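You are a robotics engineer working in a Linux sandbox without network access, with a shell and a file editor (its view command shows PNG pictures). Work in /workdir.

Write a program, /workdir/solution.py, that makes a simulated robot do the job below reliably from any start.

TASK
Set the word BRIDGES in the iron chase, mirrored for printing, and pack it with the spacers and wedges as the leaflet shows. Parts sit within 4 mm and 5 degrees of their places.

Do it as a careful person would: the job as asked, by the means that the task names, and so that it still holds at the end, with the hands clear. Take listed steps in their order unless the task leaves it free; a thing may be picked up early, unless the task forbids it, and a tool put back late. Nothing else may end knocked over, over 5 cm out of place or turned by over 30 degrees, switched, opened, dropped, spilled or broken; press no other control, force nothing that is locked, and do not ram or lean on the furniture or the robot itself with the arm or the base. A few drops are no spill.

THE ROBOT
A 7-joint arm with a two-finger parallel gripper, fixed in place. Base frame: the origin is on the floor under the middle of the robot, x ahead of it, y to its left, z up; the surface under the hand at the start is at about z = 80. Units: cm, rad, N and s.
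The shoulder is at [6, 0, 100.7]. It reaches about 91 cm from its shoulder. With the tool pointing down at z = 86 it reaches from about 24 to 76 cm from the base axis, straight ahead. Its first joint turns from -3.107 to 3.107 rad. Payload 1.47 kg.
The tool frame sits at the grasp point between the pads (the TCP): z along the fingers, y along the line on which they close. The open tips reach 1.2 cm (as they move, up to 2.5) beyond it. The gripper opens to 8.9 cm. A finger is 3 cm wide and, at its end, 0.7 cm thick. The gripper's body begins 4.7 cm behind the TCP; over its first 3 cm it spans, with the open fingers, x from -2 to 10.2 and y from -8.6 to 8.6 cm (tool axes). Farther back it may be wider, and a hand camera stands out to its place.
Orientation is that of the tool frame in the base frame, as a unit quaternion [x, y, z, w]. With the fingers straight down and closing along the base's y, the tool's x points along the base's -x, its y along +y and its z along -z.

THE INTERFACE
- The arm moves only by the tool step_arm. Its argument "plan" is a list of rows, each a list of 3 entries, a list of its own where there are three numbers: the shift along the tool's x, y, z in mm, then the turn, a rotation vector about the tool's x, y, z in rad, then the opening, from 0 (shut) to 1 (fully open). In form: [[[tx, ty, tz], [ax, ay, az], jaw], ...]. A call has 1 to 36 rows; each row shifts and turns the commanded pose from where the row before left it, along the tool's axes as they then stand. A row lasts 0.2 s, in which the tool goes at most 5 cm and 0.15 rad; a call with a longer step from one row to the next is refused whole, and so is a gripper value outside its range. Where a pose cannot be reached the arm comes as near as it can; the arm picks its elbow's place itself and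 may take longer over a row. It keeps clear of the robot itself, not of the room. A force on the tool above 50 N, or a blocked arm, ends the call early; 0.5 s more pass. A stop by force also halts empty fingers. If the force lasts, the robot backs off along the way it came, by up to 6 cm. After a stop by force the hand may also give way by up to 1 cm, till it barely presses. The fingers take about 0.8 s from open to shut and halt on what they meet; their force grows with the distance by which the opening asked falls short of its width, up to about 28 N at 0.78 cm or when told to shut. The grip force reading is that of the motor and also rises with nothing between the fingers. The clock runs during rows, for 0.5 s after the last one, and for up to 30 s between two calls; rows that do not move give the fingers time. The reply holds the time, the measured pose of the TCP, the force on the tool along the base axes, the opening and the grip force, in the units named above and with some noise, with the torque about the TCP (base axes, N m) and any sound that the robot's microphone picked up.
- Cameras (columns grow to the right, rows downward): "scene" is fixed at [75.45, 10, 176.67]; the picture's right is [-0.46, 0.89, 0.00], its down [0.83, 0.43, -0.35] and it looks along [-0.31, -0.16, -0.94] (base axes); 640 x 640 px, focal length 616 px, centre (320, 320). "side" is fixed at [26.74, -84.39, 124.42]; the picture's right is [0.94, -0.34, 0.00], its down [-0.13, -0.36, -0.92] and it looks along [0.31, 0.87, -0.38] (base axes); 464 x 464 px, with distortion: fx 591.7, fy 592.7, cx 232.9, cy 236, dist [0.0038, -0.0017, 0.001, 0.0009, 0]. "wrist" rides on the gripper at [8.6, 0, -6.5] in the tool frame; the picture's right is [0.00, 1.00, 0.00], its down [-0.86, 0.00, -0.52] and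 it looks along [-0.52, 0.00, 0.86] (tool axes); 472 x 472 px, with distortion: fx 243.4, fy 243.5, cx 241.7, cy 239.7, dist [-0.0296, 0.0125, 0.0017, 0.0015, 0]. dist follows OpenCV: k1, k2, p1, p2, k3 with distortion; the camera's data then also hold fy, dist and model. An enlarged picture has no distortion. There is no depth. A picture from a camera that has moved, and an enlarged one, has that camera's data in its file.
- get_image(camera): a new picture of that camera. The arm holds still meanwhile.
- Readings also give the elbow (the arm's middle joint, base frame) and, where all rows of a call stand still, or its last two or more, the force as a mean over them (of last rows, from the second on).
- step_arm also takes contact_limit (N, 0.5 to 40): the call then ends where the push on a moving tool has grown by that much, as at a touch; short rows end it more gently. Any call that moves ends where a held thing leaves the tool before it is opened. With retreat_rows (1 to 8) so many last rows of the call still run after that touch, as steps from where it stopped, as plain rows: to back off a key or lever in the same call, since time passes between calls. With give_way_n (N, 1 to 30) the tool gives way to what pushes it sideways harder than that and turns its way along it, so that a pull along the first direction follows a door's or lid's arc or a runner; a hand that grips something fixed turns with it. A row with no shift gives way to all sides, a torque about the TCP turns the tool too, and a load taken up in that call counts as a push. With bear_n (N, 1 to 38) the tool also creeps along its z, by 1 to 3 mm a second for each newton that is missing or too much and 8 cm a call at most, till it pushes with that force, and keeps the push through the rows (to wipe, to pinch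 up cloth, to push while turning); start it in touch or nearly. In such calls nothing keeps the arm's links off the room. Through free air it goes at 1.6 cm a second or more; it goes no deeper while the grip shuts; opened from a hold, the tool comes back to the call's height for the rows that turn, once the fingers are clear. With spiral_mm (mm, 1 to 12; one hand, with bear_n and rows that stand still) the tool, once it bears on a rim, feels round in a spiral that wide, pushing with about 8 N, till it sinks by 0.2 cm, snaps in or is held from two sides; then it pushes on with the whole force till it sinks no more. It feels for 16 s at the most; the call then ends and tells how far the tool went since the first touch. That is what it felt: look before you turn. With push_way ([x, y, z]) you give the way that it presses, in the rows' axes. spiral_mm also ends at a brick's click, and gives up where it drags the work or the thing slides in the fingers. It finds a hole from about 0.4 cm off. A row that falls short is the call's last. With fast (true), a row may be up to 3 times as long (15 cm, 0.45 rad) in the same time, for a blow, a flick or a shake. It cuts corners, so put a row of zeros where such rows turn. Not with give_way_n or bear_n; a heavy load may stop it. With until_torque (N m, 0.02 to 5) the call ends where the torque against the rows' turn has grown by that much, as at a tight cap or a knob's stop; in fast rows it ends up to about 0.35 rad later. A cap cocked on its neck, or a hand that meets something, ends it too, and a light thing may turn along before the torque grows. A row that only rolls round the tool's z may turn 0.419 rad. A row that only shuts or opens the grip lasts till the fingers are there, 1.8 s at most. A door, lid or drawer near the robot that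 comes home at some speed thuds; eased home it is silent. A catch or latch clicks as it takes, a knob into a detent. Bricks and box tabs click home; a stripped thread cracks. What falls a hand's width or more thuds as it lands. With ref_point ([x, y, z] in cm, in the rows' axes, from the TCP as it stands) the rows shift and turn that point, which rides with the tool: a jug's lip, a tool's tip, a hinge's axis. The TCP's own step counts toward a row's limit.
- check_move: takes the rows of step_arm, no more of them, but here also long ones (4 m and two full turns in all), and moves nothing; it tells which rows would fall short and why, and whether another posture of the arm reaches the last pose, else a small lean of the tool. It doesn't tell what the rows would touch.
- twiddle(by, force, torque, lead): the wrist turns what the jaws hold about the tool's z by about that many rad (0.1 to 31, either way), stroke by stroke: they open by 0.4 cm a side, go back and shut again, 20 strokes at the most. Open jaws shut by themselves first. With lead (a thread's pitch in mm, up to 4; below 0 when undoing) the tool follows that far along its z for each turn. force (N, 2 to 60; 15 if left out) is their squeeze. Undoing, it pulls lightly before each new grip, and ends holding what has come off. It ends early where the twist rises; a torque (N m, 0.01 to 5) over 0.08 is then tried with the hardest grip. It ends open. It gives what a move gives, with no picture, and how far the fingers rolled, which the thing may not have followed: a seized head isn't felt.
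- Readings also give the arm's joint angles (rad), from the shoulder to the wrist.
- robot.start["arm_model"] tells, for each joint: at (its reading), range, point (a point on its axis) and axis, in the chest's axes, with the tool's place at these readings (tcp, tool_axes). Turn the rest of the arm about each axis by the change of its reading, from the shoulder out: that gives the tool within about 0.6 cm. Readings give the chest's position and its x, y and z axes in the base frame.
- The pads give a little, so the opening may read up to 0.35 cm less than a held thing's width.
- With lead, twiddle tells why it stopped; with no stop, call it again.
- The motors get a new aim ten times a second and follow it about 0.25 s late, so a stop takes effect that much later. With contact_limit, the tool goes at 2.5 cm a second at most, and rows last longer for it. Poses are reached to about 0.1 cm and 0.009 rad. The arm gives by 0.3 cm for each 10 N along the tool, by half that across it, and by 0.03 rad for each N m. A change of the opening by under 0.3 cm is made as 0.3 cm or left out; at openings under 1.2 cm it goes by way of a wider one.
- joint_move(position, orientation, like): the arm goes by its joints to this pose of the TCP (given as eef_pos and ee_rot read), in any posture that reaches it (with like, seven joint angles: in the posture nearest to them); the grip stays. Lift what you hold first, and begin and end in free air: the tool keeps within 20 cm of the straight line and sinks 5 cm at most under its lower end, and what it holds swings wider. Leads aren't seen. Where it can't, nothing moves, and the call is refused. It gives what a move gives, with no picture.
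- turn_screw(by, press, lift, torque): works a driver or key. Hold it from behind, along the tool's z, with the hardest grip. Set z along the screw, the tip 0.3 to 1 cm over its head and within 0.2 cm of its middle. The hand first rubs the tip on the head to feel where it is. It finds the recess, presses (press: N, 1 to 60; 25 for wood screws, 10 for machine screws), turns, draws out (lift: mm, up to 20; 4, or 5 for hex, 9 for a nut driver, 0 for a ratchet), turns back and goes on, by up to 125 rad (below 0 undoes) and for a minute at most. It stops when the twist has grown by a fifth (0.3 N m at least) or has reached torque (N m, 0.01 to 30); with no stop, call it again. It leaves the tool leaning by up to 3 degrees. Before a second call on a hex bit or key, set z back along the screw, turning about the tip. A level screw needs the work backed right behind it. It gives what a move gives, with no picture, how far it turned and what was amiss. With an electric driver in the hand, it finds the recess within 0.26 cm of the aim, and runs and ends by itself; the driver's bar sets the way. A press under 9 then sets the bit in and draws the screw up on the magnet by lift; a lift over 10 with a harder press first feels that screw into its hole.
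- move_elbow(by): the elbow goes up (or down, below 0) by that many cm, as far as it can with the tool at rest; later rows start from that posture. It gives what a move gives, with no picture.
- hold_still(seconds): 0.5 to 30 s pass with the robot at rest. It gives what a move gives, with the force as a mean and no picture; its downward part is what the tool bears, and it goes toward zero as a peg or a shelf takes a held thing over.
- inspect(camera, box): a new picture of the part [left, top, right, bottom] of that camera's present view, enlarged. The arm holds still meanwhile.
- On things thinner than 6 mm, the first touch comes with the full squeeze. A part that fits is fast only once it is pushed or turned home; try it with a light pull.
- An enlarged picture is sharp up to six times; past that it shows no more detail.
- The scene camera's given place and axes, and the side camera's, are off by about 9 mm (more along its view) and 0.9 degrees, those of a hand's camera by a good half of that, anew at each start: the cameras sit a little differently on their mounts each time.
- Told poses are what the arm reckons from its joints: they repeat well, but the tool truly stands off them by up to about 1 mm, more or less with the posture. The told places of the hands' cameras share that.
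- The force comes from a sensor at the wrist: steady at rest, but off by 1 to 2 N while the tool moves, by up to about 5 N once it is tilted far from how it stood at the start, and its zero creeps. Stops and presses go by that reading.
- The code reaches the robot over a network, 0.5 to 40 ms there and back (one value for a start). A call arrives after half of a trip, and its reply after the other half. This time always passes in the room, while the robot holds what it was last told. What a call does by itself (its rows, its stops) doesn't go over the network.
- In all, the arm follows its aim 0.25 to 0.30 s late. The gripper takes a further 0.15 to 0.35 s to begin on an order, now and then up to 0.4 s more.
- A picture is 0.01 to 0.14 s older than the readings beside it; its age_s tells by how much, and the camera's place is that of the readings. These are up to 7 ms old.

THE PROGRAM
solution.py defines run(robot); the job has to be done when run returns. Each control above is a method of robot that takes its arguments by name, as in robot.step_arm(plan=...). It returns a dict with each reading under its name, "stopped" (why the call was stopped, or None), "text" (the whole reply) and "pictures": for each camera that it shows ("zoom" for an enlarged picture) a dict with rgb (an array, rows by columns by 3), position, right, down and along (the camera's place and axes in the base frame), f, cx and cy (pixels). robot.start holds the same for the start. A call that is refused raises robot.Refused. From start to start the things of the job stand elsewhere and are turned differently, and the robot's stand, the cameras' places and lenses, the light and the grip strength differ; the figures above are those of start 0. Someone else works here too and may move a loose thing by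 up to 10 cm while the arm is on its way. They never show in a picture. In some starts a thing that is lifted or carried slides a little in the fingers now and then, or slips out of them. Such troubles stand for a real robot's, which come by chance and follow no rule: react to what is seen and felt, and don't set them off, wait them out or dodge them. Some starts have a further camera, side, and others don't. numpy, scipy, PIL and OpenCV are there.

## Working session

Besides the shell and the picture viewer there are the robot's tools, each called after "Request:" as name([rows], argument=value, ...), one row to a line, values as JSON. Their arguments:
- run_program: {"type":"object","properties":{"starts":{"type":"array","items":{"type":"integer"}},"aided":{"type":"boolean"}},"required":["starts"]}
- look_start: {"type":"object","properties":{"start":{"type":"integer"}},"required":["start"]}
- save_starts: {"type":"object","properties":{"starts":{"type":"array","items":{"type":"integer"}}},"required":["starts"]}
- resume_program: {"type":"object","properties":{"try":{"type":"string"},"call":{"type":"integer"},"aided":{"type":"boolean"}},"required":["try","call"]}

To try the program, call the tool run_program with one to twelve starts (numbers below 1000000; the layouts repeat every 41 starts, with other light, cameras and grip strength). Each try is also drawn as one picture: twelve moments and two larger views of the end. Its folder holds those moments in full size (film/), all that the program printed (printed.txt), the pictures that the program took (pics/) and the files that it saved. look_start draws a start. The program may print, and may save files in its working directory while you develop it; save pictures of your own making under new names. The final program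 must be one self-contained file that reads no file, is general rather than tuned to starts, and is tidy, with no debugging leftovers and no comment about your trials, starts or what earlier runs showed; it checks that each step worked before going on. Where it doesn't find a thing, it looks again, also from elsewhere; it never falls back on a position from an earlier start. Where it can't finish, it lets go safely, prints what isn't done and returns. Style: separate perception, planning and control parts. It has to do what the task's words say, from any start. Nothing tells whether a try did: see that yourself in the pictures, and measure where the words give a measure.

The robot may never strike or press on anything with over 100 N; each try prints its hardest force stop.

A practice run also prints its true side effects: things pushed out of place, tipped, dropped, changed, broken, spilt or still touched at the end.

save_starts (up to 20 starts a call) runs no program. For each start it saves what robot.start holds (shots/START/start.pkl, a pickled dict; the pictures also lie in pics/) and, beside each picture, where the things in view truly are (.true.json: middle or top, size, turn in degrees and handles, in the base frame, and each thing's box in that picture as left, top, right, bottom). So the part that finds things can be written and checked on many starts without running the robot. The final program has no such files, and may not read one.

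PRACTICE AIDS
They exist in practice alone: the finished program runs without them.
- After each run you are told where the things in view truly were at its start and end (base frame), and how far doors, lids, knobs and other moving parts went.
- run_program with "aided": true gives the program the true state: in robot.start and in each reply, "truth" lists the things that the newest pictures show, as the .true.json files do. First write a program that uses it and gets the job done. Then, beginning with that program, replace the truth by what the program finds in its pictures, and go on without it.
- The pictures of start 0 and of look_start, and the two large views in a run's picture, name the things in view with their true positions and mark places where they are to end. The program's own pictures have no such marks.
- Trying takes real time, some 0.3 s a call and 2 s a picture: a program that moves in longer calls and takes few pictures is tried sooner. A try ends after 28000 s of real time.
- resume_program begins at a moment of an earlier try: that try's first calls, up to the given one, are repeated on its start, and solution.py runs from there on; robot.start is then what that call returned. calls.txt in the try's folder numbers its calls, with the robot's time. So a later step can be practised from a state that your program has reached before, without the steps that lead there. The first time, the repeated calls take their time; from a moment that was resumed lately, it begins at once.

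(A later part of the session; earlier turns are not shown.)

```bash
cd /workdir; cat src/vision.py; sed -n 1,250p src/detect.py
```

```text
from parts import *
# ======================================================================================
# Perception
# ======================================================================================


class Lens:
    """What is known of the wrist camera: where it sits on the hand, and its colour cast."""

    def __init__(self, picture, tool):
        self.told = inverse(tool) @ make_pose(picture['position'], picture_axes(picture))
        self.mount = self.told.copy()
        self.focal, self.centre = picture['f'], np.array([picture['cx'], picture['cy']])
        self.size = np.array(picture['rgb'].shape[1::-1])
        self.white = np.ones(3, np.float32)


def picture_axes(picture):
    return Rotation.from_matrix(np.array([picture['right'], picture['down'], picture['along']]).T).as_matrix()


def sample(image, pixels):
    pixels = np.asarray(pixels, np.float32)
    rows = pixels.reshape(len(pixels), -1, 2)
    values = cv2.remap(image, rows[..., 0], rows[..., 1], cv2.INTER_LINEAR, borderMode=cv2.BORDER_REPLICATE)
    return values.reshape(pixels.shape[:-1] + image.shape[2:])


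def ramp(values, zero, one):
    return np.clip((values - zero) / (one - zero), 0, 1)


def colour_maps(rgb, cell):
    """How well each pixel fits each colour of the marks; rgb is white-balanced, with cell cm to a pixel."""
    red, green, blue = np.moveaxis(rgb + 6, 2, 0)
    u, v = np.log(red / green), np.log(green / blue)
    warmth = np.maximum(red - blue, 0)
    window = np.ones((2 * int(0.5 / cell) + 1,) * 2, np.uint8)
    most, least = cv2.dilate(warmth, window), cv2.erode(warmth, window)
    ink = ramp((most - warmth) / (most - least + 0.25 * most + 3), 0.3, 0.55)
    is_green, is_red = ramp(u, -0.05, -0.18), ramp(u - 0.15 * v, 0.25, 0.36)
    wood = ramp(u, -0.02, 0.08) * ramp(v, 0.12, 0.25) * (1 - is_red)
    return np.array([wood, wood * (1 - ink), ink * (1 - is_green) * (1 - is_red), is_red * ramp(u, 1.35, 1.1),
                     ramp(v, 0.5, 0.75) * (1 - is_red), ramp(np.hypot(u, 0.6 * v), 0.25, 0.12), is_green])


class View:
    """An undistorted wrist picture and the pose of the hand that took it."""

    def __init__(self, picture, tool, gap, lens):
        self.lens, self.rgb = lens, picture['rgb'].astype(np.float32)
        self.focal, self.centre = picture['f'], np.array([picture['cx'], picture['cy']]) - 0.5
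        self.size = np.array(self.rgb.shape[1::-1])
        self.tool = make_pose(tool[:3, 3], picture_axes(picture) @ lens.told[:3, :3].T)
        self.hand = (finger_boxes(gap) + palm_boxes(gap)).placed(self.tool)
        grey = self.rgb.mean(2, keepdims=True)
        self.tones = np.dstack([grey, (self.rgb[..., :1] - self.rgb[..., 1:2]) * 0.9,
                                (grey - self.rgb[..., 2:]) * 1.1])
        self.clear = self.clear_of(self.hand)
        self.cache = {}

    def clear_of(self, boxes):
        """A picture that is 1 where none of the boxes is in the way."""
        clear = np.ones(self.rgb.shape[:2], np.float32)
        for corners in boxes.grown(0.25).corners():
            outline = cv2.convexHull(np.clip(self.project(corners), -2e4, 2e4).astype(np.int32))
            cv2.fillConvexPoly(clear, outline, 0)
        return cv2.erode(clear, np.ones((5, 5), np.uint8), borderValue=0)

    @property
    def eye(self):
        return self.tool @ self.lens.mount

    def project(self, points, eye=None):
        eye = self.eye if eye is None else eye
        local = (points - eye[:3, 3]) @ eye[:3, :3]
        return local[..., :2] / np.maximum(local[..., 2:], 0.1) * self.focal + self.centre

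    def scale(self, point):
        """Pixels for each cm at a point."""
        return self.focal / max((point - self.eye[:3, 3]) @ self.eye[:3, 2], 1)

    def frames(self, points, border=4):
        pixels = self.project(points)
        return ((pixels > border) & (pixels < self.size - 1 - border)).all(-1)

    def shows(self, points, blockers=Boxes()):
        return self.frames(points) & ~(self.hand.grown(0.1) + blockers).hide(self.eye[:3, 3], points)

    def facing(self, marks):
        """How squarely the better of each mark's faces is turned to the eye."""
        return (marks.normals * unit(self.eye[:3, 3] - marks.points)[..., None, :]).sum(-1).max(-1)

    def smooth(self, blur):
        key = round(float(blur), 1)
        if key not in self.cache:
            self.cache[key] = cv2.GaussianBlur(self.tones, (0, 0), key)
        return self.cache[key]

    def colours(self):
        if 'colours' not in self.cache:
            self.cache['colours'] = colour_maps(cv2.GaussianBlur(self.rgb, (0, 0), 1) / self.lens.white, 0.1)
        return self.cache['colours']

    def edges_near(self, marks, reach):
        """For each edge mark: its normal in the picture, the offset of the best edge along it, its strength."""
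        pixels = self.project(marks.points)
        ways = unit(self.project(marks.points + 0.01 * marks.ways) - pixels)
        normals = ways[:, ::-1] * [1, -1]
        step = max(0.5, reach / 6)
        offsets = np.arange(-10, 11) * step
        spots = (pixels[:, None, None] + offsets[:, None, None] * normals[:, None, None]
                 + np.array([[-1.5], [0], [1.5]]) * max(step, 1) * ways[:, None, None])
        patch = sample(self.smooth(2 ** round(np.log2(step)) * 0.8 + 0.4), spots)
        level = patch[..., 0].mean(axis=(1, 2))[:, None] + 25
        across = np.linalg.norm((patch[:, 2:] - patch[:, :-2]).mean(2), axis=2) / level
        along = np.linalg.norm(patch[:, 1:-1, 2] - patch[:, 1:-1, 0], axis=2) / level * step / (1.5 * max(step, 1))
        before, here, after = across[:, :-2], across[:, 1:-1], across[:, 2:]
        strength = here ** 2 / (here ** 2 + 4 * along[:, 1:-1] ** 2 + (0.04 * np.sqrt(step)) ** 2)
        strength *= (here >= before) & (here > after)
        places = offsets[2:-2] + step * np.clip(0.5 * (before - after) / np.minimum(before - 2 * here + after, -1e-9), -1, 1)
        best = np.argmax(strength * here ** 0.3 * np.exp(-0.5 * (places / reach * 1.5) ** 2), axis=1)
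        rows = np.arange(len(best))
        return normals, places[rows, best], strength[rows, best]


def showing(view, thing, blockers):
    """Which marks of a thing show in a view, and the marks where the thing stands."""
    marks = thing.shape.marks.placed(thing.pose)
    seen = (view.facing(marks) > np.where(marks.colours < 0, 0.03, 0.25)) & view.frames(marks.points)
    if seen.any():
        seen[seen] = view.shows(marks.points[seen], thing.solid.grown(-0.03) + blockers)
    return seen, marks


def nudged(pose, change):
    """A pose shifted along and turned about its own axes."""
    return pose @ make_pose(change[:3], spin(change[3:]))


def fit(thing, views, reaches, spread, blockers=Boxes(), frame=None, lens_spread=None):
    """Moves a thing until its edges lie on those in the pictures.

    Reaches are the distances (cm) at which edges are sought, round after round.  Spread is how far the
    pose is expected to be off along and about the axes of a frame, its own unless given.  With lens_spread
    the camera's place on the hand is fitted too.
    """
    if not views:
        return thing
    lens, mount, frame = views[0].lens, views[0].lens.mount, thing.pose if frame is None else frame
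    start = inverse(frame) @ thing.pose
    spread = np.r_[spread, np.zeros(6) if lens_spread is None else lens_spread]
    free, change = np.flatnonzero(spread), np.zeros(12)
    thing = Thing(thing.shape, thing.pose)
    for reach in reaches:
        found = []
        for view in views:
            seen, marks = showing(view, thing, blockers)
            seen &= marks.colours < 0
            if seen.sum() > 5:
                scale = view.scale(thing.centre)
                pixels = max(reach * scale, 1.5)
                normals, offsets, strength = view.edges_near(marks[seen], pixels)
                aim = (view.project(marks.points[seen]) * normals).sum(1) + offsets
                found.append((view, thing.shape.marks.points[seen], normals, aim, scale,
                              strength * marks.weights[seen], np.full(len(aim), pixels / scale)))
        if not found:
            break

        def misses(c):
            pose, place = nudged(frame, c[:6]) @ start, nudged(mount, c[6:])
            return np.concatenate([((view.project(carry(pose, points), view.tool @ place) * normals).sum(1) - aim) / scale
                                   for view, points, normals, aim, scale, *_ in found])

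        trust, width = (np.concatenate([row[k] for row in found]) for k in (5, 6))
        miss = misses(change)
        slopes = np.array([(misses(change + 1e-4 * np.eye(12)[k]) - miss) / 1e-4 for k in free]).T
        step = np.zeros(len(free))
        for _ in range(4):
            weights = trust / (0.5 * width) ** 2 / (1 + ((miss + slopes @ step) / (0.4 * width)) ** 2)
            step = -np.linalg.solve(slopes.T @ (slopes * weights[:, None]) + np.diag(spread[free] ** -2.0),
                                    slopes.T @ (weights * miss) + change[free] / spread[free] ** 2)
        change[free] += step
        thing.pose, lens.mount = nudged(frame, change[:6]) @ start, nudged(mount, change[6:])
    return thing
from vision import *
DIRECTIONS = 8
REACHES = [0.3, 0.25, 0.2, 0.15, 0.1, 0.08]
SURE, LIKELY, DOUBTFUL = 0.6, 0.35, 0.2     # matches


def direction_maps(tones):
    """How clearly an edge of each direction passes within a pixel."""
    tones = cv2.GaussianBlur(tones, (0, 0), 0.7)
    level = cv2.blur(tones[..., 0], (7, 7))[..., None] + 25
    gx, gy = (cv2.Sobel(tones, -1, *order) / (4 * level) for order in ((1, 0), (0, 1)))
    cosine, sine, power = (gy * gy - gx * gx).sum(2), -2 * (gx * gy).sum(2), (gx * gx + gy * gy).sum(2) + 1e-9
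    clear = power / (power + 0.04 ** 2 + 0.7 * cv2.blur(power, (7, 7)))
    maps = [clear * np.maximum((cosine * np.cos(a) + sine * np.sin(a)) / power, 0) ** 2
            for a in (2 * np.pi * k / DIRECTIONS for k in range(DIRECTIONS))]
    return np.array([0.7 * cv2.dilate(m, np.ones((3, 3), np.uint8)) + 0.7 * m for m in np.float32(maps)])


class Patch:
    """The surroundings of a point in one view, resampled to cell cm a pixel."""

    def __init__(self, view, point, radius, cell):
        self.view, self.point, self.cell, self.half = view, point, cell, int(radius / cell) + 2
        self.middle, self.zoom = view.project(point), view.scale(point) * cell
        self.rgb = self.cut(view.rgb) / view.lens.white

    def cut(self, image):
        fine = int(np.ceil(self.zoom))
        side = 2 * self.half + 1
        corner = self.middle - self.zoom * (self.half + 0.5 - 0.5 / fine)
        warp = np.c_[np.eye(2) * self.zoom / fine, corner]
        cut = cv2.warpAffine(image, warp, (side * fine,) * 2, flags=cv2.INTER_LINEAR | cv2.WARP_INVERSE_MAP,
                             borderMode=cv2.BORDER_REPLICATE)
        return cv2.resize(cut, (side, side), interpolation=cv2.INTER_AREA)

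    def pixels(self, points):
        return (self.view.project(points) - self.middle) / self.zoom + self.half

    def cells(self, points):
        column, row = np.moveaxis(np.clip(np.rint(self.pixels(points)), 0, 2 * self.half).astype(np.int32), -1, 0)
        return row * (2 * self.half + 1) + column

    def colours(self):
        return colour_maps(self.rgb, self.cell)

    def gains(self):
        """What a mark of each direction and colour gains at each pixel; nothing where the view is blind."""
        maps = np.r_[direction_maps(self.cut(self.view.tones)) - 0.3, self.colours() - 0.8]
        return (maps * (self.cut(self.view.clear) > 0.99)).astype(np.float32)


def rests_of(shape, disorder):
    """Tilts in which a shape may rest: upright (disorder 0), lying or leaning a little (1), or anyhow (2)."""
    small = shape.radius < 3
    if disorder == 0:
        return spin([0 * Z])
    if disorder == 1:
        rests = [way * np.pi / 2 for way in (X, -X)][:1 if shape.symmetric else 2]
        if small:
            rests += [Y * np.pi / 2, -Y * np.pi / 2, X * np.pi]
            rests += [spin(Z * k * np.pi / 4) @ X * lean for lean in (0.25, 0.52) for k in range(8)]
        else:
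            rests += [X * 0.45, -X * 0.45, Y * 0.8 / shape.radius, -Y * 0.8 / shape.radius]
        return spin(rests)
    pitches = np.arange(0 if shape.symmetric else -4, 5) * (0.34 if small else 0.8 / shape.radius)
    full = np.pi if shape.kind == 'spacer' else 2 * np.pi
    return np.array([spin(Y * pitch) @ spin(X * roll) for pitch in pitches
                     for roll in np.linspace(0, full, int(full * np.cos(pitch) / 0.35) + 1, endpoint=False)])


def attitudes(shape, cell, disorder):
    """The rests of a shape up to a disorder, each turned all the way round."""
    rotations = []
    for level in range(disorder + 1):
        turn = np.pi if shape.symmetric and not level else 2 * np.pi
        yaws = np.linspace(0, turn, int(turn * shape.radius / (3 * cell)) + 1, endpoint=False)
        rotations.append((spin(np.outer(yaws, Z))[:, None] @ rests_of(shape, level)).reshape(-1, 3, 3))
    return np.concatenate(rotations)


def search(shape, rotations, places, span, patches, keep, blockers=Boxes()):
    """The likeliest poses of a shape that rests at the height of one of the places, its middle within span of it."""
    marks = shape.marks[::max(1, len(shape.marks.points) // 110)]
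    share = shape.marks.weights.sum() / marks.weights.sum()
    lows = (shape.boxes.corners().reshape(-1, 3) @ rotations[:, 2].T).min(0)
    feet = -np.c_[rotations[:, :2, 2] * shape.size[2] / 2, lows]
    poses = make_pose(places[:, None] + feet, rotations).reshape(-1, 4, 4)
    turns = poses[:, :3, :3].transpose(0, 2, 1)
    points, ways = marks.points @ turns + poses[:, None, :3, 3], marks.ways @ turns
    steps = np.arange(-span, span + 1e-6, 2 * patches[0][0].cell)
    shifts, scores = grid(steps, steps, 0), 0
    for patch, gains in patches:
        towards = np.einsum('hij,hi->hj', poses[:, :3, :3], unit(patch.view.eye[:3, 3] - poses[:, :3, 3]))
        facing = np.einsum('mki,hi->hmk', marks.normals, towards).max(2)
        weights = np.float32(marks.weights * (facing > np.where(marks.colours < 0, 0.03, 0.25)))
        way = patch.pixels(points + 0.01 * ways) - patch.pixels(points)
        direction = np.rint(np.arctan2(way[..., 1], way[..., 0]) / np.pi * DIRECTIONS).astype(np.int32) % DIRECTIONS
        cells = np.where(marks.colours < 0, direction, DIRECTIONS + marks.colours) * gains[0].size + patch.cells(points)
        moves = patch.cells(patch.point + shifts) - patch.cells(patch.point)
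        table = gains.ravel()
        scores = scores + np.array([np.einsum('hm,hm->h', table.take(cells + move, mode='clip'), weights)
                                    for move in moves])
    middles, which = np.unique(np.round(poses[:, :3, 3] + poses[:, :3, 2] * shape.size[2] / 2, 1), axis=0, return_inverse=True)
    depths = blockers.distances((shifts[:, None] + middles).reshape(-1, 3)).min(1, initial=1).reshape(len(shifts), -1)
    scores[depths[:, which.ravel()] < 0.2] = -np.inf
    best = []
    for _ in range(keep):
        shift, which = np.unravel_index(np.argmax(scores), scores.shape)
        best.append(Thing(shape, shifted(poses[which], shifts[shift]), 0, scores[shift, which] * share / len(patches)))
        scores[:, np.einsum('hij,ij->h', poses[:, :3, :3], poses[which, :3, :3]) > 2.85] = -np.inf
    return best


def best_views(views, point, radius, count, blockers):
    """The views that show most of the surroundings of a point."""
    ring = point + grid([-radius, 0, radius], [-radius, 0, radius], 1.3)
    shares = np.array([view.shows(ring, blockers).mean() if view.frames(point) else 0 for view in views])
    order = np.argsort(-shares - 1e-3 * np.array([view.scale(point) for view in views]))
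    return [views[i] for i in order[:count] if shares[i] > 0.4]


def judge(thing, views, blockers, tolerance=0.06):
    """Sets how well the pictures bear a thing out: as a share (match) and as a sum (evidence)."""
    sums = np.zeros((2, 2))
    for view in views:
        seen, marks = showing(view, thing, blockers)
        edges, faces = marks[seen & (marks.colours < 0)], marks[seen & (marks.colours >= 0)]
        if len(edges.points) > 5:
            slack = max(tolerance * view.scale(thing.centre), 0.9)
            _, offsets, strength = view.edges_near(edges, 1.7 * slack)
            sums[0] += edges.weights @ (strength * np.exp(-0.5 * (offsets / slack) ** 2)), edges.weights.sum()
        if len(faces.points):
            patch = Patch(view, thing.centre, 1.3 * thing.shape.radius + 1.5, max(tolerance, 0.08))
            colours = patch.colours().reshape(GREEN + 1, -1)
            sums[1] += faces.weights @ colours[faces.colours, patch.cells(faces.points)], faces.weights.sum()
    unseen = np.maximum(3 - sums[:, 1], 0)
    edge_share, colour_share = (sums[:, 0] + [0, 0.8] * unseen) / (sums[:, 1] + unseen)
    thing.match = edge_share * colour_share
    thing.evidence = (sums[:, 0] - [0.3, 0.8] * sums[:, 1]).sum() / max(len(views), 1)
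    return thing


def refine(thing, views, blockers, doubt=1.0):
    """Fits a thing in all six ways, starting doubt times a search step off at most, and judges it."""
    lean = 0.25 * doubt * np.array([1, 2.5 / max(thing.shape.radius, 2.5)])
    reaches = REACHES[0 if doubt > 0.5 else 2:]
    return judge(fit(thing, views, reaches, [0.5, 0.5, 0.4 * doubt, *lean, 0.15], blockers), views, blockers)


def levelled(thing, views, blockers, bench, doubt):
    """A thing that lies nearly flat, fitted as lying quite flat on what is under it; else None."""
    axis = np.argmax(np.abs(thing.pose[2, :3]))
    up = thing.pose[:3, axis] * np.sign(thing.pose[2, axis])
    flat = Thing(thing.shape, turned_about(thing.pose, thing.centre, rotvec_of(swing(up, Z))))
    sink = min((flat.boxes.lowest() - level for level in bench.levels(thing.centre, thing.shape.radius, blockers)), key=abs)
    if up[2] < 0.98 or abs(sink) > 0.6:
        return None
    flat.pose = shifted(flat.pose, -Z * sink)
    spread = np.r_[np.where(np.arange(3) == axis, 0.04, 0.5), np.where(np.arange(3) == axis, 0.15, 0)]
    return judge(fit(flat, views, REACHES[0 if doubt > 0.5 else 2:], spread, blockers), views, blockers)


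def track(thing, views, blockers, bench, doubt=0.4):
    """Fits a thing anew.  It is taken to lie flat unless the views speak against that."""
    free = refine(thing, views, blockers, doubt)
    flats = [levelled(start, views, blockers, bench, doubt) for start in (thing, free)]
    return max([free, *filter(None, flats)], key=lambda t: t.match - 0.11 * (t is free))


class Plan:
    """Lays views onto level planes over an area of the table."""
    CELL = 0.2

    def __init__(self, views, middle, half_size, table, blockers):
        self.corner = np.array(middle[:2]) - half_size
        self.shape = tuple(int(2 * half / self.CELL) for half in half_size)
        self.views, self.table, self.clear = views, table, [view.clear * view.clear_of(blockers) for view in views]

    def total(self, images, height):
        """The sum of images, one for each view, on the plane at a height over the table."""
        total = np.zeros(self.shape + images[0].shape[2:], np.float32)
        for image, view in zip(images, self.views):
            plane = np.c_[Y * self.CELL, X * self.CELL, np.r_[self.corner, self.table + height] - view.eye[:3, 3]]
            warp = np.c_[view.focal * X, view.focal * Y, [*view.centre, 1]] @ view.eye[:3, :3].T @ plane
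            frame = grid([0, view.size[0]], [0, view.size[1]], 1) @ np.linalg.inv(warp).T
            frame = frame[:, :2] / np.maximum(frame[:, 2:], 1e-6)
            (left, top), (right, bottom) = np.clip([frame.min(0), frame.max(0)], 0, self.shape[::-1]).astype(int)
            if right > left and bottom > top:
                part = total[top:bottom, left:right]
                part += cv2.warpPerspective(image, warp @ [[1, 0, left], [0, 1, top], Z], part.shape[1::-1],
                                            flags=cv2.INTER_LINEAR | cv2.WARP_INVERSE_MAP)
        return total

    def points(self, where, heights):
        rows, columns = np.nonzero(where)
        return np.c_[self.corner + self.CELL * np.c_[rows, columns], self.table + np.broadcast_to(heights, self.shape)[where]]

    def coloured(self, colour, height):
        """Points at a height that most views show in a colour."""
        images = [np.dstack([view.colours()[colour] * clear, clear]) for view, clear in zip(self.views, self.clear)]
        votes, count = cv2.split(self.total(images, height))
        return self.points(votes > 0.5 * np.maximum(count, 1), height)

    def raised(self, grain, heights, fewest, shading):
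        """Points where the views agree about details of a grain (cm) far better at a height than on the table."""
        details = [self.detail(view, clear, grain, shading) for view, clear in zip(self.views, self.clear)]
        result, best = np.zeros(self.shape), np.maximum(self.agreement(details, 0, grain)[0] + 0.25, 0.5)
        for height in heights:
            agreement, count = self.agreement(details, height, grain)
            better = (agreement > best) & (count > fewest - 0.5)
            result[better], best[better] = height, agreement[better]
        return self.points(ndimage.binary_opening(result > 0, np.ones((3, 3))), result)

    def detail(self, view, clear, grain, shading):
        """Local contrast in brightness (weighted by shading) and hue, its square, and where the view is clear."""
        blur = grain * view.focal / (view.eye[2, 3] - self.table)
        fine, coarse = (cv2.GaussianBlur(view.tones, (0, 0), k * blur)[..., ::2] for k in (1, 2.7))
        detail = (fine - coarse) * np.float32([shading, 1]) / (coarse[..., :1] + 25)
        power = cv2.GaussianBlur((detail ** 2).sum(2), (0, 0), 2.7 * blur)
        detail *= (clear / np.sqrt(power + (0.005 + 0.007 * shading) ** 2))[..., None]
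        return np.dstack([detail, (detail ** 2).sum(2), clear])

    def agreement(self, details, height, grain):
        first, second, squares, count = cv2.split(self.total(details, height))
        shared, possible = first ** 2 + second ** 2 - squares, np.maximum(count - 1, 0) * (squares + 0.15 * count) + 1e-3
        shared, possible = (cv2.GaussianBlur(m, (0, 0), 3.5 * grain / self.CELL) for m in (shared, possible))
        return shared / possible, count


def tiles(points, spacing, fewest):
    """The middles of the squares of a grid that hold at least so many of the points."""
    if not len(points):
        return points
    squares, which, counts = np.unique(np.rint(points[:, :2] / spacing), axis=0, return_inverse=True, return_counts=True)
    return np.c_[squares * spacing, np.bincount(which.ravel(), points[:, 2]) / counts][counts >= fewest]


def apart_from(points, boxes, distance):
    return points[boxes.distances(points).min(1, initial=np.inf) > distance] if len(points) else points


def proposals(shapes, spots, views, bench, blockers, disorder, tries):
    """Fitted and judged poses of shapes of about one size, from a search round each spot."""
    radius = max(shape.radius for shape in shapes)
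    cell = search_cell(shapes[0])
    rotations = {shape: attitudes(shape, cell, disorder) for shape in shapes}
    rough = {shape: [] for shape in shapes}
    for spot in spots:
        chosen = best_views(views, spot, min(radius, 4), 3 if disorder else 4, blockers)
        patches = [Patch(view, spot, 1.1 * radius + 24 * cell, cell) for view in chosen]
```

```bash
cd /workdir; sed -n 251,520p src/detect.py
```

```text
        patches = [(patch, patch.gains()) for patch in patches]
        places = grid(*spot[:2], bench.levels(spot, radius, blockers))
        for shape in shapes if patches else ():
            rough[shape] += search(shape, rotations[shape], places, 12 * cell, patches, 2 + disorder, blockers)
    found = []
    for things in rough.values():
        kept = []
        for thing in sorted(things, key=lambda t: -t.evidence):
            if len(kept) < tries and not any(alike(thing, other, 0.5, 0.25) for other in kept):
                kept.append(thing)
        found += [refine(thing, best_views(views, thing.centre, min(radius, 4), 5, blockers), blockers) for thing in kept]
    return found


def search_cell(shape):
    return 0.1 if shape.radius < 3 else 0.16


def alike(a, b, distance, angle):
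    return (np.linalg.norm(a.centre - b.centre) < distance
            and np.linalg.norm(rotvec_of(a.pose[:3, :3].T @ b.pose[:3, :3])) < angle)


def choose(things, wanted, known, bench, least):
    """The best things among the wanted shapes that overlap nothing.  One that is not on the bench has to be sure."""
    wanted, chosen = list(wanted), []
    for thing in sorted(things, key=lambda t: -t.evidence):
        overlaps = thing.boxes.gaps(bench.boxes + boxes_of(known + chosen), 0).min() < -0.35
        rests = thing.boxes.gaps(bench.boxes, 1).min() < 0.45
        if thing.shape in wanted and not overlaps and thing.match > (least if rests else SURE):
            wanted.remove(thing.shape)
            chosen.append(thing)
    return chosen


def without(shapes, things):
    shapes = list(shapes)
    for thing in things:
        shapes.remove(thing.shape)
    return shapes


def boxes_of(things):
    return sum((thing.boxes for thing in things), Boxes())


def solids_of(things):
    return sum((thing.solid for thing in things), Boxes())


def righted(thing):
    """A spacer is the same upside down: gives it the pose in which its z points up."""
    if thing.shape.kind == 'spacer' and thing.pose[2, 2] < -0.5:
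        thing.pose = thing.pose @ make_pose(Z * thing.shape.size[2], spin(X * np.pi))
    return thing


def recognise(part, letters, views, scene):
    """What close views show at a part's place: the part, or one of the letters that it may be mistaken for."""
    blockers = scene.blockers(part)
    rivals = [refine(thing, views, blockers) for thing in (part, part.turned())[:2 - part.shape.symmetric]]
    shapes = {part.shape, *letters} if part.shape.kind == 'letter' else {part.shape}
    for disorder in (0, 1):
        sure = max(rival.match for rival in rivals) > SURE
        if not (sure and (part.pose[2, 2] > 0.7 if disorder else len(shapes) == 1)):
            rivals += proposals(list(shapes), [part.centre], views, scene.bench, blockers, disorder, 2 + 3 * disorder)
    return righted(track(max(rivals, key=lambda thing: thing.evidence), views, blockers, scene.bench))


def fit_held(part, view, gap):
    """A part between the pads stays put, or sinks and turns between them; it seldom slides sideways."""
    closing, up = view.tool[:3, 1], way_out(view.tool)
    pads = make_pose(carry(view.tool, Z * (tip_reach(gap) - 0.4)), np.array([np.cross(closing, up), closing, up]).T)
    wide, best = [0.7, 0.5, 0.35, 0.25, 0.15, 0.1], None
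    for reaches, (sideways, down, turn), gain in (([0.15, 0.1], (0.02, 0.06, 0.01), 0), (wide, (0, 0.5, 0.15), 0.06),
                                                  (wide, (0.5, 0.5, 0.15), 0.2)):
        fitted = judge(fit(part, [view], reaches, [sideways, 0, down, 0, turn, 0], frame=pads), [view], Boxes())
        if best is None or fitted.match > max(best.match + gain, LIKELY):
            best = fitted
    return best


def find_parts(wanted, views, plan, bench, known):
    """The wanted shapes that the views show, and the raised points that nothing accounts for."""
    raised = plan.raised(0.11, np.arange(0.25, 6.6, 0.25), 3, 1.0)
    seeds = {'letter': raised, 'spacer': np.concatenate([plan.coloured(RED, h) for h in (1.4, 3.0, 5.0)]),
             'wedge': np.concatenate([plan.coloured(BRASS, h) for h in (1.4, 3.0, 5.0)])}
    found = []
    for disorder, least in enumerate((SURE, 0.52, LIKELY)):
        for group in ([LONG_WEDGE], [SHORT_WEDGE], [LONG_SPACER], [SHORT_SPACER], LETTERS):
            missing = without(wanted, found)
            shapes = [shape for shape in group if shape in missing]
            if shapes:
                taken = boxes_of(known + found)
                points = apart_from(seeds[shapes[0].kind], taken + bench.boxes if group is LETTERS else taken, 0.8)
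                spots = tiles(points, 24 * search_cell(shapes[0]), 6)
                blockers = bench.solid + solids_of(known + found)
                things = proposals(shapes, spots, views, bench, blockers, disorder, 14 if disorder else 6)
                found += map(righted, choose(things, missing, known + found, bench, least))
    return found, apart_from(raised, boxes_of(known + found) + bench.boxes, 1.0)


def find_clutter(views, bench, parts):
    """Boxes round whatever else stands tall near the board."""
    plan = Plan(views, bench.chase.centre, (28, 58), bench.table, bench.leaflet.solid)
    points = plan.raised(0.25, np.arange(0.5, 13, 0.5), 4, 0.3)
    points = apart_from(points[points[:, 2] > bench.table + 3], bench.leaflet.boxes, 2.5)
    known = boxes_of(parts + [bench.chase]).distances(points * [1, 1, 0] + Z * (bench.table + 2))
    tops = tiles(points[known.min(1, initial=np.inf) > 3], 2, 30)
    return Boxes.spanning(*[(x - 2.2, x + 2.2, y - 2.2, y + 2.2, bench.table, z + 2) for x, y, z in tops])


def find_large(shape, views, places, yaws, cell, blockers=Boxes()):
    """A large upright thing that stands near one of the places, turned by about one of the yaws."""
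    middle = places.mean(0)
    patches = [Patch(view, middle, np.ptp(places, axis=0).max() + 2 * shape.radius, cell) for view in views]
    patches = [(patch, patch.gains()) for patch in patches]
    rough = [search(shape, spin([Z * yaw]), places, 0, patches, 1)[0] for yaw in yaws]
    reaches = cell * np.array([4, 3, 2, 1.5, 1, 0.6])
    fitted = [judge(fit(thing, views, reaches, [2, 2, 0.3, 0, 0, 0.08], blockers), views, blockers, cell)
              for thing in sorted(rough, key=lambda t: -t.evidence)[:3]]
    return max(fitted, key=lambda t: t.evidence)


def find_chase(views, board):
    places = carry(board.pose, grid(np.arange(-24, 24.1, 0.8), np.arange(-9, 9.1, 0.8), BOARD.size[2]))
    return find_large(CHASE, views, places, yaw_of(board.pose) + np.arange(-0.6, 0.61, 0.075), 0.35)


def find_bench(views, table):
    """The board, the chase on it and the leaflet behind it, or None.  Their y axes point away from the robot."""
    green = Plan(views, (60, 0), (35, 70), table, Boxes()).coloured(GREEN, BOARD.size[2])
    if len(green) < 2000:
        return None
    places = np.median(green, axis=0) + grid(np.arange(-9, 9.1, 1.5), np.arange(-18, 18.1, 1.5), -BOARD.size[2])
    board = find_large(BOARD, views, places, -np.pi / 2 + np.arange(-0.5, 0.51, 0.05), 0.6)
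    places = carry(board.pose, grid(np.arange(-15, 15.1), np.arange(6, 22.1), 0))
    leaflet = find_large(LEAFLET, views, places, yaw_of(board.pose) + np.arange(-0.3, 0.31, 0.05), 0.4)
    return Bench(find_chase(views, board), board, leaflet)


def fit_mount(chase, views):
    """Fits the chase together with the camera's place on the hand.  Its parallel edges call for several starts."""
    lens, steps, best = views[0].lens, np.arange(-3, 4) * 0.55, (Thing(CHASE, chase.pose, 0), views[0].lens.told)
    spreads = {'spread': [1, 1, 0.7, 0, 0, 0.03], 'lens_spread': [0.5] * 3 + [0.012] * 3}
    for shift in sorted(grid(steps, steps, [-0.9, 0, 0.9]), key=np.linalg.norm):
        lens.mount = shifted(lens.told, shift)
        start = Thing(CHASE, shifted(chase.pose, views[0].tool[:3, :3] @ shift))
        fitted = judge(fit(start, views, [1, 0.7, 0.5, 0.3, 0.2], **spreads), views, Boxes(), 0.1)
        best = max(best, (fitted, lens.mount), key=lambda pair: pair[0].match)
        if fitted.match > 0.84:
            break
    chase, lens.mount = best
    return fit(chase, views, [0.3, 0.2, 0.12, 0.1], **spreads)


def calibrate(bench, views):
    """Fits the chase, the camera's place on the hand and its colour cast, then the rest of the bench."""
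    lens, bench.chase = views[0].lens, fit_mount(bench.chase, views)
    floor = carry(bench.chase.pose, grid([-6, 0, 6], [-2, 2], CHASE_FLOOR))
    white = np.median(np.concatenate([sample(view.rgb, view.project(floor))[view.shows(floor)] for view in views]), 0)
    lens.white = np.float32(white / white.mean())
    judge(bench.chase, views, Boxes(), 0.1)
    table = bench.chase.pose[2, 3] - BOARD.size[2]
    for thing in (bench.board, bench.leaflet):
        thing.pose[2, 3] = table
        thing.pose = fit(thing, views, [1.6, 1.2, 0.8, 0.5, 0.3, 0.2], [1, 1, 0, 0, 0, 0.03], bench.chase.solid).pose


@dataclass
class Bench:
    """The things that stay: the table, the board, the chase and the leaflet."""
    chase: Thing
    board: Thing
    leaflet: Thing

    @property
    def table(self):
        return self.board.pose[2, 3]

    @property
    def boxes(self):
        top = Boxes.spanning((0, 200, -150, 150, self.table - 5, self.table))
        return top + boxes_of([self.chase, self.board, self.leaflet])

    @property
    def solid(self):
        return solids_of([self.chase, self.board, self.leaflet])

    def levels(self, spot, reach, blockers):
        """The heights on which a thing at a spot could rest: the bench's, and the tops of the blockers there."""
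        levels = []
        for thing, half, level in ((self.chase, np.array(CHASE_ROOM) / 2, self.chase.pose[2, 3] + CHASE_FLOOR),
                                   (self.board, np.array(BOARD.size[:2]) / 2, self.chase.pose[2, 3])):
            outside = (np.abs(carry(inverse(thing.pose), spot)[:2]) - half).max()
            if outside < 2:
                levels.append(level)
            if outside < -2 - reach * (thing is self.board):
                break
        else:
            levels.append(self.table)
        tops = blockers.tops()
        near = blockers.distances(np.c_[np.tile(spot[:2], (len(tops), 1)), tops]).diagonal() < 0.8
        for top in tops[near & (tops < self.table + 5)]:
            levels += [top] * bool(np.abs(top - levels).min() > 0.35)
        return levels


@dataclass
class Scene:
    """What is believed to stand where."""
    bench: Bench = None
    parts: list = field(default_factory=list)
    clutter: Boxes = Boxes()
    litter: np.ndarray = field(default_factory=lambda: np.zeros((0, 3)))    # raised points that are no known thing

    def others(self, part):
        return [other for other in self.parts if other is not part]

    def obstacles(self, but=None):
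        return self.clutter + (self.bench.boxes + boxes_of(self.others(but)) if self.bench else Boxes())

    def blockers(self, but=None):
        return self.bench.solid + solids_of(self.others(but)) if self.bench else Boxes()

    def blockers_at(self, point):
        """What could hide a point, leaving out the parts right at it."""
        far = [part for part in self.parts if part.boxes.distances(point[None]).min() > 2]
        return self.bench.leaflet.solid + solids_of(far) if self.bench else Boxes()

    def in_chase(self, part, margin=0.0):
        offset = carry(inverse(self.bench.chase.pose), part.centre)
        return (np.abs(offset[:2]) < np.array(CHASE_ROOM) / 2 + margin).all()

    def confirm(self, part, views):
        """Fits a part anew in those views that show it, and forgets it if they show that it is gone."""
        blockers = self.blockers(part)
        views = best_views(views, part.centre, min(part.shape.radius, 3), 4, blockers)
        if len(views) > 1:
            fitted = track(part, views, blockers, self.bench)
            if fitted.match < SURE:
                fitted = max(fitted, recognise(part, [], views, self), key=lambda t: t.match - 0.1 * (t is not fitted))
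            if fitted.match > LIKELY:
                part.adopt(fitted)
            elif fitted.match > DOUBTFUL:
                part.match = fitted.match
            else:
                self.parts.remove(part)

    def refit_chase(self, views, held=None):
        """Fits the chase anew.  Returns whether it is still about where it was."""
        blockers = solids_of(self.parts)
        fitted = fit(self.bench.chase, views, [0.4, 0.3, 0.2, 0.12, 0.1], [0.3, 0.3, 0, 0, 0, 0.03], blockers)
        if judge(fitted, views, blockers).match > LIKELY:
            self.move_chase(fitted, held)
        return fitted.match > LIKELY

    def move_chase(self, fitted, held=None):
        """Takes the chase to a new place, and the parts in it along."""
        for part in self.others(held):
            if self.in_chase(part):
                part.pose = fitted.pose @ inverse(self.bench.chase.pose) @ part.pose
        self.bench.chase.adopt(fitted)
```

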